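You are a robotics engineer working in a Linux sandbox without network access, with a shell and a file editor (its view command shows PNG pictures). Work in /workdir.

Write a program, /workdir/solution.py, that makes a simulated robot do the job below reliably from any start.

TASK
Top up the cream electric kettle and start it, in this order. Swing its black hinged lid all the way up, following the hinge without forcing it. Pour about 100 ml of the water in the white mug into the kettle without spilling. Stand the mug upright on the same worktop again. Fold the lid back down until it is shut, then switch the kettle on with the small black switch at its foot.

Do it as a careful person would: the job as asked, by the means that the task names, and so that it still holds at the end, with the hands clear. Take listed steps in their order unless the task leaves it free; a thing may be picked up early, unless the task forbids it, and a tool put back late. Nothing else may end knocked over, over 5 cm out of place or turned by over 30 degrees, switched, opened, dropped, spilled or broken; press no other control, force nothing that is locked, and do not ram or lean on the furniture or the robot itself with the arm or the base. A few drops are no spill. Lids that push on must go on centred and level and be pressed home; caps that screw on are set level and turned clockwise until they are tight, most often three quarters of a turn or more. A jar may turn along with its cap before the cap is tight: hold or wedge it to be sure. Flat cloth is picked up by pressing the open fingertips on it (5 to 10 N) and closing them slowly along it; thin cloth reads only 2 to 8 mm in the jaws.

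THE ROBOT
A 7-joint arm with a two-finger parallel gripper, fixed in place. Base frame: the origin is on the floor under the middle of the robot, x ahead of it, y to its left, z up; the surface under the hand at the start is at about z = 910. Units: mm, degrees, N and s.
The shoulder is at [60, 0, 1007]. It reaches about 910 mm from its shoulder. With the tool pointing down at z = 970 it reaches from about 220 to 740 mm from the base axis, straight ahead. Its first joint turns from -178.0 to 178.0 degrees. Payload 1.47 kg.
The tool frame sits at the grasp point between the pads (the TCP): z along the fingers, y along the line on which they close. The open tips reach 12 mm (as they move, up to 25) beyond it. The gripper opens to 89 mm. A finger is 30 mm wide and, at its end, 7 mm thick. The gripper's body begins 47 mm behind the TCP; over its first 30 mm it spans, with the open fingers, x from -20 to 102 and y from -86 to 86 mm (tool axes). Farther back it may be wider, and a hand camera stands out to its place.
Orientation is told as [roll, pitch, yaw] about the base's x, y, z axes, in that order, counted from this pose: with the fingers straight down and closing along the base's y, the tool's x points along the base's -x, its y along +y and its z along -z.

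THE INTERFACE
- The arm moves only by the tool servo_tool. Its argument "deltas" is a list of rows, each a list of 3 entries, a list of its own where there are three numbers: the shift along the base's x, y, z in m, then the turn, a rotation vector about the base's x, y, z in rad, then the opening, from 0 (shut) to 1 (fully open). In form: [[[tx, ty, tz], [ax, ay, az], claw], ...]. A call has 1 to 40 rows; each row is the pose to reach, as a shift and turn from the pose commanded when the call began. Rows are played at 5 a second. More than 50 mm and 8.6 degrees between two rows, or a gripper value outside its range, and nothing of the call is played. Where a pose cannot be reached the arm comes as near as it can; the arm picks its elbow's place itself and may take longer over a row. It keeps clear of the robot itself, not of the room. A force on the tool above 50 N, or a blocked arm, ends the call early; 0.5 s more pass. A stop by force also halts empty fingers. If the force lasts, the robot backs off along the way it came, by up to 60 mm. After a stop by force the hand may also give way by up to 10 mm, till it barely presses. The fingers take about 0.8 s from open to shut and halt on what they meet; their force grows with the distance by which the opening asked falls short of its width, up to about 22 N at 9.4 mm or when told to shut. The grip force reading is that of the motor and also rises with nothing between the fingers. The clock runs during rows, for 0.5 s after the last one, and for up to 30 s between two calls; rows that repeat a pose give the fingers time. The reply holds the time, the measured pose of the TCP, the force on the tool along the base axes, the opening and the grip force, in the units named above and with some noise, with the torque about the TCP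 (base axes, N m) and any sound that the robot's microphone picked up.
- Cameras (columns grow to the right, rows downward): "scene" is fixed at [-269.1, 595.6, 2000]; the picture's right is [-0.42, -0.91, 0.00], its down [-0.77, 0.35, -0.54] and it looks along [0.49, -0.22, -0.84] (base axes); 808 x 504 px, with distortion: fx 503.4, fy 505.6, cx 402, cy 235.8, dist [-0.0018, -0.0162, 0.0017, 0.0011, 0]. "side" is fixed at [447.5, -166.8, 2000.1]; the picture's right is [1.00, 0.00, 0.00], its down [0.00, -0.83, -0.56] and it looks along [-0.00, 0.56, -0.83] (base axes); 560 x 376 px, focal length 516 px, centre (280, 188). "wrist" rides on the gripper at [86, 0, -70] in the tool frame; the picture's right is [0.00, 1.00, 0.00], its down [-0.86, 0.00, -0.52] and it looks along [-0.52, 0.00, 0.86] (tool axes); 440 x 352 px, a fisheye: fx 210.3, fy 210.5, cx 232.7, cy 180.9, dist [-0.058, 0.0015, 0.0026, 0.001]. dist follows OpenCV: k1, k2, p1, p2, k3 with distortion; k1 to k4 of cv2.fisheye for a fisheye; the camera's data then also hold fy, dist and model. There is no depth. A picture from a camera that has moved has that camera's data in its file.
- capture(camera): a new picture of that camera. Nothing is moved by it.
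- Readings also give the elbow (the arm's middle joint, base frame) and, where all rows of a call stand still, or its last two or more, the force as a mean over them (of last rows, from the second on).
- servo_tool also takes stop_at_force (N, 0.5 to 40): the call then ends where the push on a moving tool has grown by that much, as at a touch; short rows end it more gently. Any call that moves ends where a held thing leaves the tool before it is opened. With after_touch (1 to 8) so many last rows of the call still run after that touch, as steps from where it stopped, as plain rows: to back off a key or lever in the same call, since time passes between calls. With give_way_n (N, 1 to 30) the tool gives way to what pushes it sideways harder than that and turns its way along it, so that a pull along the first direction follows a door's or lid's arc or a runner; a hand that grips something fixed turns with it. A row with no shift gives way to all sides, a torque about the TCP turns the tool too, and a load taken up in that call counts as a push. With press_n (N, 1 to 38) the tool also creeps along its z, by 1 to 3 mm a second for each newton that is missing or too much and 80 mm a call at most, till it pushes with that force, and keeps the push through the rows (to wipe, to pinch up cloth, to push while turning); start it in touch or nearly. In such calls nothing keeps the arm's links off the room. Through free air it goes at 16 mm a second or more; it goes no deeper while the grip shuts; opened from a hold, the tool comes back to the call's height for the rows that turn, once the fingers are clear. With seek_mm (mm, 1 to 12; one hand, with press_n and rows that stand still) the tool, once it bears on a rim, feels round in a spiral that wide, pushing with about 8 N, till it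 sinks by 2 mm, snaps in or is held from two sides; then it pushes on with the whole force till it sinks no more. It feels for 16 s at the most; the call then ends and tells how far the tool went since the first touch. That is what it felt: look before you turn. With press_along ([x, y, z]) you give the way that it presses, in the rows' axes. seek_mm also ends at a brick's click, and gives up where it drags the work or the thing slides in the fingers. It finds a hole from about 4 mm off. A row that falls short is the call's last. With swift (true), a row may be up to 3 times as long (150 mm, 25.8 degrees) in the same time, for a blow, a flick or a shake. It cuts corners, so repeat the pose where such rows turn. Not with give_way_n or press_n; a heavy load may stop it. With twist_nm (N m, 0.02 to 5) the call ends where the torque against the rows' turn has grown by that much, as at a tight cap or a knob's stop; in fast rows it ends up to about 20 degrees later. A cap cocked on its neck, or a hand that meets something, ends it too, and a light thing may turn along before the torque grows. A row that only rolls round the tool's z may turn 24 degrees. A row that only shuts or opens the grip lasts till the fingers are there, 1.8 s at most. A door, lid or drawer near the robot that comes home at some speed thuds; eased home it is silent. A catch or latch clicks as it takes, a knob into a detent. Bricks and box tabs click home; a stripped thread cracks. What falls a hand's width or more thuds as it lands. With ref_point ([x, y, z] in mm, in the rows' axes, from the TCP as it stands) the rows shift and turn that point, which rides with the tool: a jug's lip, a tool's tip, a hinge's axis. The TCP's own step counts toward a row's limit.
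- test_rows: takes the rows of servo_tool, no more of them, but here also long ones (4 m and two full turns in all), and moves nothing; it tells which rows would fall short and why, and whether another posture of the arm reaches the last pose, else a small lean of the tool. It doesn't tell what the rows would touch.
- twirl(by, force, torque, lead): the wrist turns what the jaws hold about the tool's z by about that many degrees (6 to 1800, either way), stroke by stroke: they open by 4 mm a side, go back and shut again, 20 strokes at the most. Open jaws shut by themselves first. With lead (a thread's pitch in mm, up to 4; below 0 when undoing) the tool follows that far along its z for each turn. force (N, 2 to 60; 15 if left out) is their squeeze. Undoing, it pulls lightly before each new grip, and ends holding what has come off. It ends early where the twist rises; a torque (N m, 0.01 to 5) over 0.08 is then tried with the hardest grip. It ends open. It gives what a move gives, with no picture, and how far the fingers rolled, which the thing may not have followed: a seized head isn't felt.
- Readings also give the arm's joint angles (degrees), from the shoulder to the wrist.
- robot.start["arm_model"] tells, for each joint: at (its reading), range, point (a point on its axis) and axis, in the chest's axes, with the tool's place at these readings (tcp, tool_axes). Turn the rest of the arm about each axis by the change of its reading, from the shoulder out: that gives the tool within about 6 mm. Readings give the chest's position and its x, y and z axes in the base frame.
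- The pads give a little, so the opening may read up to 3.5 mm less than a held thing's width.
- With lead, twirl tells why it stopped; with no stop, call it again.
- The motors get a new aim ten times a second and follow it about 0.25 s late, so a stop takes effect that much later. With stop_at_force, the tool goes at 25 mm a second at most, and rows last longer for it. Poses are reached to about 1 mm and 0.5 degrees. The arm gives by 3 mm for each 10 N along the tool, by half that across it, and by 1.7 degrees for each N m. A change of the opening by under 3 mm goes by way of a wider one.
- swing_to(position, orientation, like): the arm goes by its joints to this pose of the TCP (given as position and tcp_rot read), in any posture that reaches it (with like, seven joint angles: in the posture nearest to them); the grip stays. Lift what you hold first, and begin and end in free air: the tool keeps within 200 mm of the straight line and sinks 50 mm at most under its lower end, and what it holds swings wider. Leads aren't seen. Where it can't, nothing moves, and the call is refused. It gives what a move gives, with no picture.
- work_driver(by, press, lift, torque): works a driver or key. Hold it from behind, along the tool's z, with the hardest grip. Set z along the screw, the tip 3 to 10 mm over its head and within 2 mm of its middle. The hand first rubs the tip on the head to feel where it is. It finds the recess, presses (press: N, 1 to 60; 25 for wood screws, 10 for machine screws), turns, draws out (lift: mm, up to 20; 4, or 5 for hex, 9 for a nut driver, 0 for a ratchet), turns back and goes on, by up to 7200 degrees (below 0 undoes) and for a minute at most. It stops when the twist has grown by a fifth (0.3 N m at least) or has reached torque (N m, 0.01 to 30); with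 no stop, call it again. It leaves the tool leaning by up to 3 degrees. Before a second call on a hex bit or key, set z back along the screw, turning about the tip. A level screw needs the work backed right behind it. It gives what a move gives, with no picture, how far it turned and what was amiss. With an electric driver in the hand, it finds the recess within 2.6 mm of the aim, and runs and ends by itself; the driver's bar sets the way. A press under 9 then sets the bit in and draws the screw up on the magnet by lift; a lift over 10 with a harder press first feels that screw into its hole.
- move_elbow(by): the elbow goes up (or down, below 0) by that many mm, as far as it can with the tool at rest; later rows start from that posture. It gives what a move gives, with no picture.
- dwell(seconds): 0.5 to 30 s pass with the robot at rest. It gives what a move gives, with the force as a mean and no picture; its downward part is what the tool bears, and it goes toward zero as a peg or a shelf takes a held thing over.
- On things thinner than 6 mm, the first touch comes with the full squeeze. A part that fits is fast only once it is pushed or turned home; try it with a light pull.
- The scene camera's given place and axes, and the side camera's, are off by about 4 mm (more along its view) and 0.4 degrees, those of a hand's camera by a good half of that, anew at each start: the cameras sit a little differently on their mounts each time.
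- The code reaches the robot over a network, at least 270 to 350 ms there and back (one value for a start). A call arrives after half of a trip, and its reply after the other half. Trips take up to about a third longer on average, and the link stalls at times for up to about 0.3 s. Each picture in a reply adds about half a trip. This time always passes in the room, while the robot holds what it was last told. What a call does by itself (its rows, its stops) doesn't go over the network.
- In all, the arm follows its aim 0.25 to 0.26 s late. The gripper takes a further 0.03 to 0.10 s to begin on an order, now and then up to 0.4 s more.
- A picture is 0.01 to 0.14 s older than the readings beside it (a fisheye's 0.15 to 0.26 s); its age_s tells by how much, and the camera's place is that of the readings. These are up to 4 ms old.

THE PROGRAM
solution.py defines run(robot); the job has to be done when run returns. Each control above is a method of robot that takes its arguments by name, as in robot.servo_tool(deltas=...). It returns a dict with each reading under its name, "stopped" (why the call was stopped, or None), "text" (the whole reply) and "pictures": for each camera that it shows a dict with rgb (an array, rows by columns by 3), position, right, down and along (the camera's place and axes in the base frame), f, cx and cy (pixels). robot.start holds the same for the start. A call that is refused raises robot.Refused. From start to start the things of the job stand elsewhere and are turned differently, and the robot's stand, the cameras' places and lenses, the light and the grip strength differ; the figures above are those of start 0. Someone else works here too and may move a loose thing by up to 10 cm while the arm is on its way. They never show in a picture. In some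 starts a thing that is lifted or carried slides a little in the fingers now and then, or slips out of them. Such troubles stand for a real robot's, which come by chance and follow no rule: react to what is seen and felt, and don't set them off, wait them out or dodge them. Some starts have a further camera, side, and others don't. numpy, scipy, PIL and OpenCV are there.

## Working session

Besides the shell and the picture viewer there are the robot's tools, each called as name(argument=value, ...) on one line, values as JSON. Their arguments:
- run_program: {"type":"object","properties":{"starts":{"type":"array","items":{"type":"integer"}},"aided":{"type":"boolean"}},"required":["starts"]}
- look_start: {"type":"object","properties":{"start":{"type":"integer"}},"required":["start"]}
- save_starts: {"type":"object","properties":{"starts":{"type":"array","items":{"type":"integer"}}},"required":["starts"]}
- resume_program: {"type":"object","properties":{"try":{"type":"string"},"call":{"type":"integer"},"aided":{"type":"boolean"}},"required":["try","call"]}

Start 0 reads:
time: 0.0
position: [221.0, 232.1, 1331.0]
tcp_rot: [0.0, 0.0, 0.0]
wrist_force: [-0.3, 0.0, 0.1]
wrist_torque: [0.0, 0.06, 0.0]
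gripper_width: 88.8
grasp_force: 0.0
joint angles: [54.1, -12.9, 0.7, 64.5, 0.2, 128.4, -125.0]
elbow: [51.2, -7.6, 1303.5]
chest position: [-0.1, 0.0, 1007.0]
chest axes: [[1.0, 0.0004, 0.0], [-0.0004, 1.0, 0.0], [0.0, 0.0, 1.0]]
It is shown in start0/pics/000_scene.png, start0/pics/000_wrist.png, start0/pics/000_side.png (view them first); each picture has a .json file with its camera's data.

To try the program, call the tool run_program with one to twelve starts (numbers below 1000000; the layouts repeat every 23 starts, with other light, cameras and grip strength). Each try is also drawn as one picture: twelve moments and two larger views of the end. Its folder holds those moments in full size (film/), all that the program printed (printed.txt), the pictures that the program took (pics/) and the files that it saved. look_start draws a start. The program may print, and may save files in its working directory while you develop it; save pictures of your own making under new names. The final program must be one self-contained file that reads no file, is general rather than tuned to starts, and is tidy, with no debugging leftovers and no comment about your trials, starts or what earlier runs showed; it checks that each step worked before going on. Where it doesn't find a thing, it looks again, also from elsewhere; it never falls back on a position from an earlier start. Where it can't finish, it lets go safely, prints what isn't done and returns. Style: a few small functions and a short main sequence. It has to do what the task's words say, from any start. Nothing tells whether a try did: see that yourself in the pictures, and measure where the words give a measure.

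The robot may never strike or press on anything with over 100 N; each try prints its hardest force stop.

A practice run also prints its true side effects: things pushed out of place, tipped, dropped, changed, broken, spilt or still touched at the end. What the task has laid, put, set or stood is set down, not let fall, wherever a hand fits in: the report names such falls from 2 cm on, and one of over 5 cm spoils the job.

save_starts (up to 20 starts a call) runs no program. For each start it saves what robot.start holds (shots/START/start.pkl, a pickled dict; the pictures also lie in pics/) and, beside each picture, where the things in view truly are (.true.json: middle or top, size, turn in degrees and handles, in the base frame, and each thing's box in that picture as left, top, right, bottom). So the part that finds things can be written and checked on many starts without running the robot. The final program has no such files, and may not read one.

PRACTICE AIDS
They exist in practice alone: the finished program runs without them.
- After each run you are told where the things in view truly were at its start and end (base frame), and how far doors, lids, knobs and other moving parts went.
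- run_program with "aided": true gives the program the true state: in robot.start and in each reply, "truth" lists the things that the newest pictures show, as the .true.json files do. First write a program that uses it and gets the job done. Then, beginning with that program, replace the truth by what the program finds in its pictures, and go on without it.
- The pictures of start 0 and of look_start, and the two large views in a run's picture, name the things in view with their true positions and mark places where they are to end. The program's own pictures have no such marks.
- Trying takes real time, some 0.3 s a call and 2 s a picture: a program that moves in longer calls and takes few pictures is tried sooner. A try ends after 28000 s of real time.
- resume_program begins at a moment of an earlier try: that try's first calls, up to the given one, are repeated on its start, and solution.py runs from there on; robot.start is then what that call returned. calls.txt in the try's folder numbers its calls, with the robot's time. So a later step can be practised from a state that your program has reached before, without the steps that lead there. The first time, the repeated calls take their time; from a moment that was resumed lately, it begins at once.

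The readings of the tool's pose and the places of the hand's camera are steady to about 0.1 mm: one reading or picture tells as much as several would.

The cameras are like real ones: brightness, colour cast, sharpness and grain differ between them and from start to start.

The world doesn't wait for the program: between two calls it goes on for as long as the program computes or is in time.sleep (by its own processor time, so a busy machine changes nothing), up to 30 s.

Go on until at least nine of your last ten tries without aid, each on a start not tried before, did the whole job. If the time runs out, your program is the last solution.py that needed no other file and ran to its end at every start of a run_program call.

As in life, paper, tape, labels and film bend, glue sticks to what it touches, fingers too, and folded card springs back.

```bash
cd /workdir; ls -laR . | head -50; for f in start0/pics/*.json; do echo $f; cat $f; echo; done; nproc; free -g; python3 -V; python3 -c "import cv2, scipy, numpy; print(cv2.__version__, scipy.__version__, numpy.__version__)"; pip list 2>/dev/null
```

```text
.:
total 16
drwxr-xr-x  4 agent agent 4096 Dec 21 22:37 .
drwxr-xr-x 22 root  root  4096 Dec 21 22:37 ..
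drwxr-xr-x  2 agent agent 4096 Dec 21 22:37 pics
drwxr-xr-x  3 agent agent 4096 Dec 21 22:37 start0

./pics:
total 8
drwxr-xr-x 2 agent agent 4096 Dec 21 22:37 .
drwxr-xr-x 4 agent agent 4096 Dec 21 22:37 ..

./start0:
total 12
drwxr-xr-x 3 agent agent 4096 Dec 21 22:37 .
drwxr-xr-x 4 agent agent 4096 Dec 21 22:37 ..
drwxr-xr-x 2 agent agent 4096 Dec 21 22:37 pics

./start0/pics:
total 936
drwxr-xr-x 2 agent agent   4096 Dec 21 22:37 .
drwxr-xr-x 3 agent agent   4096 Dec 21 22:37 ..
-rw-r--r-- 1 agent agent    276 Jan  1  1970 000_scene.json
-rw-r--r-- 1 agent agent 470641 Jan  1  1970 000_scene.png
-rw-r--r-- 1 agent agent    193 Jan  1  1970 000_side.json
-rw-r--r-- 1 agent agent 281962 Jan  1  1970 000_side.png
-rw-r--r-- 1 agent agent    269 Jan  1  1970 000_wrist.json
-rw-r--r-- 1 agent agent 182444 Jan  1  1970 000_wrist.png
start0/pics/000_scene.json
{"position": [-269.1, 595.6, 2000.0], "right": [-0.4165, -0.9092, 0.0], "down": [-0.7677, 0.3517, -0.5357], "along": [0.487, -0.2231, -0.8444], "f": 503.4, "cx": 402.0, "cy": 235.8, "fy": 505.6, "dist": [-0.0018, -0.0162, 0.0017, 0.0011, 0], "model": "radial", "age_s": 0.032}
start0/pics/000_side.json
{"position": [447.5, -166.8, 2000.1], "right": [1.0, 0.0047, 0.0], "down": [0.0039, -0.8281, -0.5606], "along": [-0.0026, 0.5606, -0.8281], "f": 516.5, "cx": 280.0, "cy": 188.0, "age_s": 0.023}
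start0/pics/000_wrist.json
{"position": [135.9, 231.9, 1401.0], "right": [-0.0004, 1.0, -0.0019], "down": [0.8554, 0.0013, 0.5179], "along": [0.5179, -0.0014, -0.8554], "f": 210.3, "cx": 232.7, "cy": 180.9, "fy": 210.5, "dist": [-0.058, 0.0015, 0.0026, 0.001], "model": "fisheye", "age_s": 0.193}
2
               total        used        free      shared  buff/cache   available
Mem:               3           0           3           0           0           3
Swap:              0           0           0
Python 3.13.15
4.12.0 1.16.1 2.3.5
```

View /workdir/start0/pics/000_scene.png

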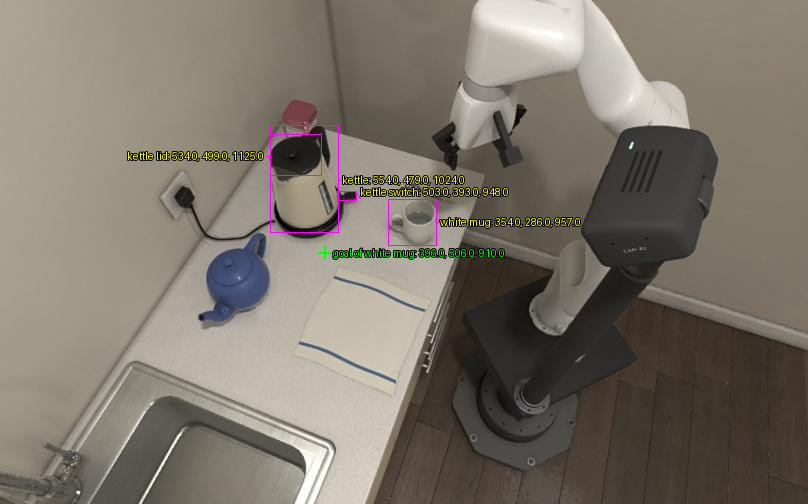

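View /workdir/start0/pics/000_wrist.png

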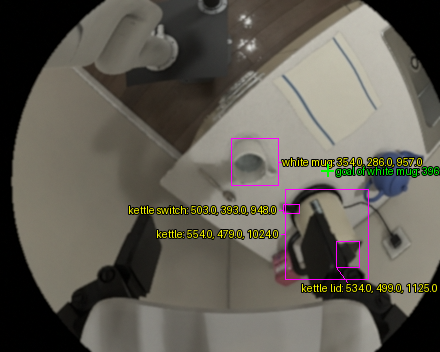

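View /workdir/start0/pics/000_side.png

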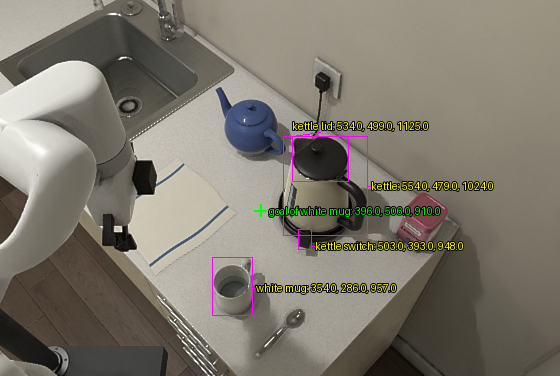

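save_starts(starts=[0,1,2,3,4,5,6,7,8,9,10,11,12,13,14,15,16,17,18,19])

```text
shots/0: start.pkl, pics/000_scene.true.json, pics/000_wrist.true.json, pics/000_side.true.json
shots/1: start.pkl, pics/000_scene.true.json, pics/000_wrist.true.json, pics/000_side.true.json
shots/2: start.pkl, pics/000_scene.true.json, pics/000_wrist.true.json, pics/000_side.true.json
shots/3: start.pkl, pics/000_scene.true.json, pics/000_wrist.true.json, pics/000_side.true.json
shots/4: start.pkl, pics/000_scene.true.json, pics/000_wrist.true.json, pics/000_side.true.json
shots/5: start.pkl, pics/000_scene.true.json, pics/000_wrist.true.json, pics/000_side.true.json
shots/6: start.pkl, pics/000_scene.true.json, pics/000_wrist.true.json, pics/000_side.true.json
shots/7: start.pkl, pics/000_scene.true.json, pics/000_wrist.true.json, pics/000_side.true.json
shots/8: start.pkl, pics/000_scene.true.json, pics/000_wrist.true.json, pics/000_side.true.json
shots/9: start.pkl, pics/000_scene.true.json, pics/000_wrist.true.json, pics/000_side.true.json
shots/10: start.pkl, pics/000_scene.true.json, pics/000_wrist.true.json, pics/000_side.true.json
shots/11: start.pkl, pics/000_scene.true.json, pics/000_wrist.true.json, pics/000_side.true.json
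shots/12: start.pkl, pics/000_scene.true.json, pics/000_wrist.true.json, pics/000_side.true.json
shots/13: start.pkl, pics/000_scene.true.json, pics/000_wrist.true.json, pics/000_side.true.json
shots/14: start.pkl, pics/000_scene.true.json, pics/000_wrist.true.json, pics/000_side.true.json
shots/15: start.pkl, pics/000_scene.true.json, pics/000_wrist.true.json, pics/000_side.true.json
shots/16: start.pkl, pics/000_scene.true.json, pics/000_wrist.true.json, pics/000_side.true.json
shots/17: start.pkl, pics/000_scene.true.json, pics/000_wrist.true.json, pics/000_side.true.json
shots/18: start.pkl, pics/000_scene.true.json, pics/000_wrist.true.json, pics/000_side.true.json
shots/19: start.pkl, pics/000_scene.true.json, pics/000_wrist.true.json, pics/000_side.true.json
```

```bash
cd /workdir; ls shots/0 shots/0/pics; cat shots/0/pics/000_scene.true.json; echo; python3 -c "
import pickle, numpy as np
d=pickle.load(open('shots/0/start.pkl','rb'))
for k,v in d.items():
    if k=='pictures':
        for c,p in v.items(): print(c,{a:(b.shape if hasattr(b,'shape') else b) for a,b in p.items()})
    else: print(k,':',v)
"
```

```text
shots/0:
pics
start.pkl

shots/0/pics:
000_scene.json
000_scene.png
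000_scene.true.json
000_side.json
000_side.png
000_side.true.json
000_wrist.json
000_wrist.png
000_wrist.true.json
{"time_s": 0.0, "things": [{"name": "kettle lid", "centre": [534.0, 499.0, 1125.0], "handles": [[522.0, 510.0, 1148.0]], "moves": "turns", "axis": [0.71, 0.71, 0.0], "pivot": [575.0, 457.0, 1125.0], "now": -0.0, "shut_open": [0.0, 82.0], "box": [270, 134, 321, 175]}, {"name": "white mug", "centre": [354.0, 286.0, 957.0], "size": [116.0, 78.0, 95.0], "yaw": 65.0, "tilt": 0, "foot_top_z": [910.0, 1005.0], "handles": [[377.0, 335.0, 965.0]], "box": [388, 199, 436, 245]}, {"name": "kettle", "centre": [554.0, 479.0, 1024.0], "size": [219.0, 156.0, 196.0], "yaw": -45.0, "tilt": 0, "foot_top_z": [926.0, 1122.0], "handles": [[620.0, 412.0, 1039.0]], "box": [270, 125, 338, 232]}, {"name": "right wash counter worktop", "top": [396.0, 506.0, 910.0], "size": [747.0, 596.0], "yaw": -45.0}, {"name": "kettle switch", "centre": [503.0, 393.0, 948.0], "handles": [[501.0, 388.0, 952.0]], "moves": "turns", "axis": [0.97, -0.26, 0.0], "pivot": [513.0, 431.0, 948.0], "now": 0.0, "shut_open": [0.0, 14.0], "box": [337, 191, 356, 200]}]}
stopped : None
text : time: 0.0
position: [221.0, 232.1, 1331.0]
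tcp_rot: [0.0, 0.0, 0.0]
wrist_force: [-0.3, 0.0, 0.1]
wrist_torque: [0.0, 0.06, 0.0]
gripper_width: 88.8
grasp_force: 0.0
joint angles: [54.1, -12.9, 0.7, 64.5, 0.2, 128.4, -125.0]
elbow: [51.2, -7.6, 1303.5]
chest position: [-0.1, 0.0, 1007.0]
chest axes: [[1.0, 0.0004, 0.0], [-0.0004, 1.0, 0.0], [0.0, 0.0, 1.0]]
time : 0.0
position : [221.0, 232.1, 1331.0]
tcp_rot : [0.0, 0.0, 0.0]
wrist_force : [-0.3, 0.0, 0.1]
wrist_torque : [0.0, 0.06, 0.0]
gripper_width : 88.8
grasp_force : 0.0
joint angles : [54.1, -12.9, 0.7, 64.5, 0.2, 128.4, -125.0]
elbow : [51.2, -7.6, 1303.5]
chest position : [-0.1, 0.0, 1007.0]
chest axes : [[1.0, 0.0004, 0.0], [-0.0004, 1.0, 0.0], [0.0, 0.0, 1.0]]
scene {'position': (3,), 'right': (3,), 'down': (3,), 'along': (3,), 'f': 503.4, 'cx': 402.0, 'cy': 235.8, 'fy': 505.6, 'dist': (5,), 'model': 'radial', 'age_s': 0.032, 'rgb': (504, 808, 3)}
wrist {'position': (3,), 'right': (3,), 'down': (3,), 'along': (3,), 'f': 210.3, 'cx': 232.7, 'cy': 180.9, 'fy': 210.5, 'dist': (4,), 'model': 'fisheye', 'age_s': 0.193, 'rgb': (352, 440, 3)}
side {'position': (3,), 'right': (3,), 'down': (3,), 'along': (3,), 'f': 516.5, 'cx': 280.0, 'cy': 188.0, 'age_s': 0.023, 'rgb': (376, 560, 3)}
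arm_model : {'at': [54.14, -12.85, 0.74, 64.47, 0.21, 128.39, -125.03], 'range': [[-175.0, 175.0], [-116.0, 118.0], [-175.0, 175.0], [-3.0, 181.0], [-175.0, 175.0], [-95.0, 178.0], [-175.0, 175.0]], 'point': [[60.0, 0.0, 0.0], [60.0, 0.0, 0.0], [21.8, -52.8, 285.7], [51.2, -11.0, 297.3], [177.4, 169.7, 570.7], [177.4, 169.7, 570.7], [221.0, 232.0, 473.7]], 'axis': [[0.0, 0.0, 1.0], [-0.8105, 0.5858, 0.0], [-0.1303, -0.1803, 0.9749], [-0.8178, 0.5755, -0.0029], [0.4497, 0.6421, 0.6209], [-0.8191, 0.5737, 0.0], [0.0, 0.0, -1.0]], 'slides': [False, False, False, False, False, False, False], 'tcp': [221.0, 231.9, 323.9], 'tool_axes': [[-1.0, -0.0004, 0.0], [-0.0004, 1.0, 0.0], [0.0, 0.0, -1.0]]}
```

save_starts(starts=[20,21,22,23,24,25,26,27,28,29,30,31,32,33,34,35,36,37,38,39])

```text
shots/20: start.pkl, pics/000_scene.true.json, pics/000_wrist.true.json, pics/000_side.true.json
shots/21: start.pkl, pics/000_scene.true.json, pics/000_wrist.true.json, pics/000_side.true.json
shots/22: start.pkl, pics/000_scene.true.json, pics/000_wrist.true.json, pics/000_side.true.json
shots/23: start.pkl, pics/000_scene.true.json, pics/000_wrist.true.json, pics/000_side.true.json
shots/24: start.pkl, pics/000_scene.true.json, pics/000_wrist.true.json, pics/000_side.true.json
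shots/25: start.pkl, pics/000_scene.true.json, pics/000_wrist.true.json, pics/000_side.true.json
shots/26: start.pkl, pics/000_scene.true.json, pics/000_wrist.true.json, pics/000_side.true.json
shots/27: start.pkl, pics/000_scene.true.json, pics/000_wrist.true.json, pics/000_side.true.json
shots/28: start.pkl, pics/000_scene.true.json, pics/000_wrist.true.json, pics/000_side.true.json
shots/29: start.pkl, pics/000_scene.true.json, pics/000_wrist.true.json, pics/000_side.true.json
shots/30: start.pkl, pics/000_scene.true.json, pics/000_wrist.true.json, pics/000_side.true.json
shots/31: start.pkl, pics/000_scene.true.json, pics/000_wrist.true.json, pics/000_side.true.json
shots/32: start.pkl, pics/000_scene.true.json, pics/000_wrist.true.json, pics/000_side.true.json
shots/33: start.pkl, pics/000_scene.true.json, pics/000_wrist.true.json, pics/000_side.true.json
shots/34: start.pkl, pics/000_scene.true.json, pics/000_wrist.true.json, pics/000_side.true.json
shots/35: start.pkl, pics/000_scene.true.json, pics/000_wrist.true.json, pics/000_side.true.json
shots/36: start.pkl, pics/000_scene.true.json, pics/000_wrist.true.json, pics/000_side.true.json
shots/37: start.pkl, pics/000_scene.true.json, pics/000_wrist.true.json, pics/000_side.true.json
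shots/38: start.pkl, pics/000_scene.true.json, pics/000_wrist.true.json, pics/000_side.true.json
shots/39: start.pkl, pics/000_scene.true.json, pics/000_wrist.true.json, pics/000_side.true.json
```

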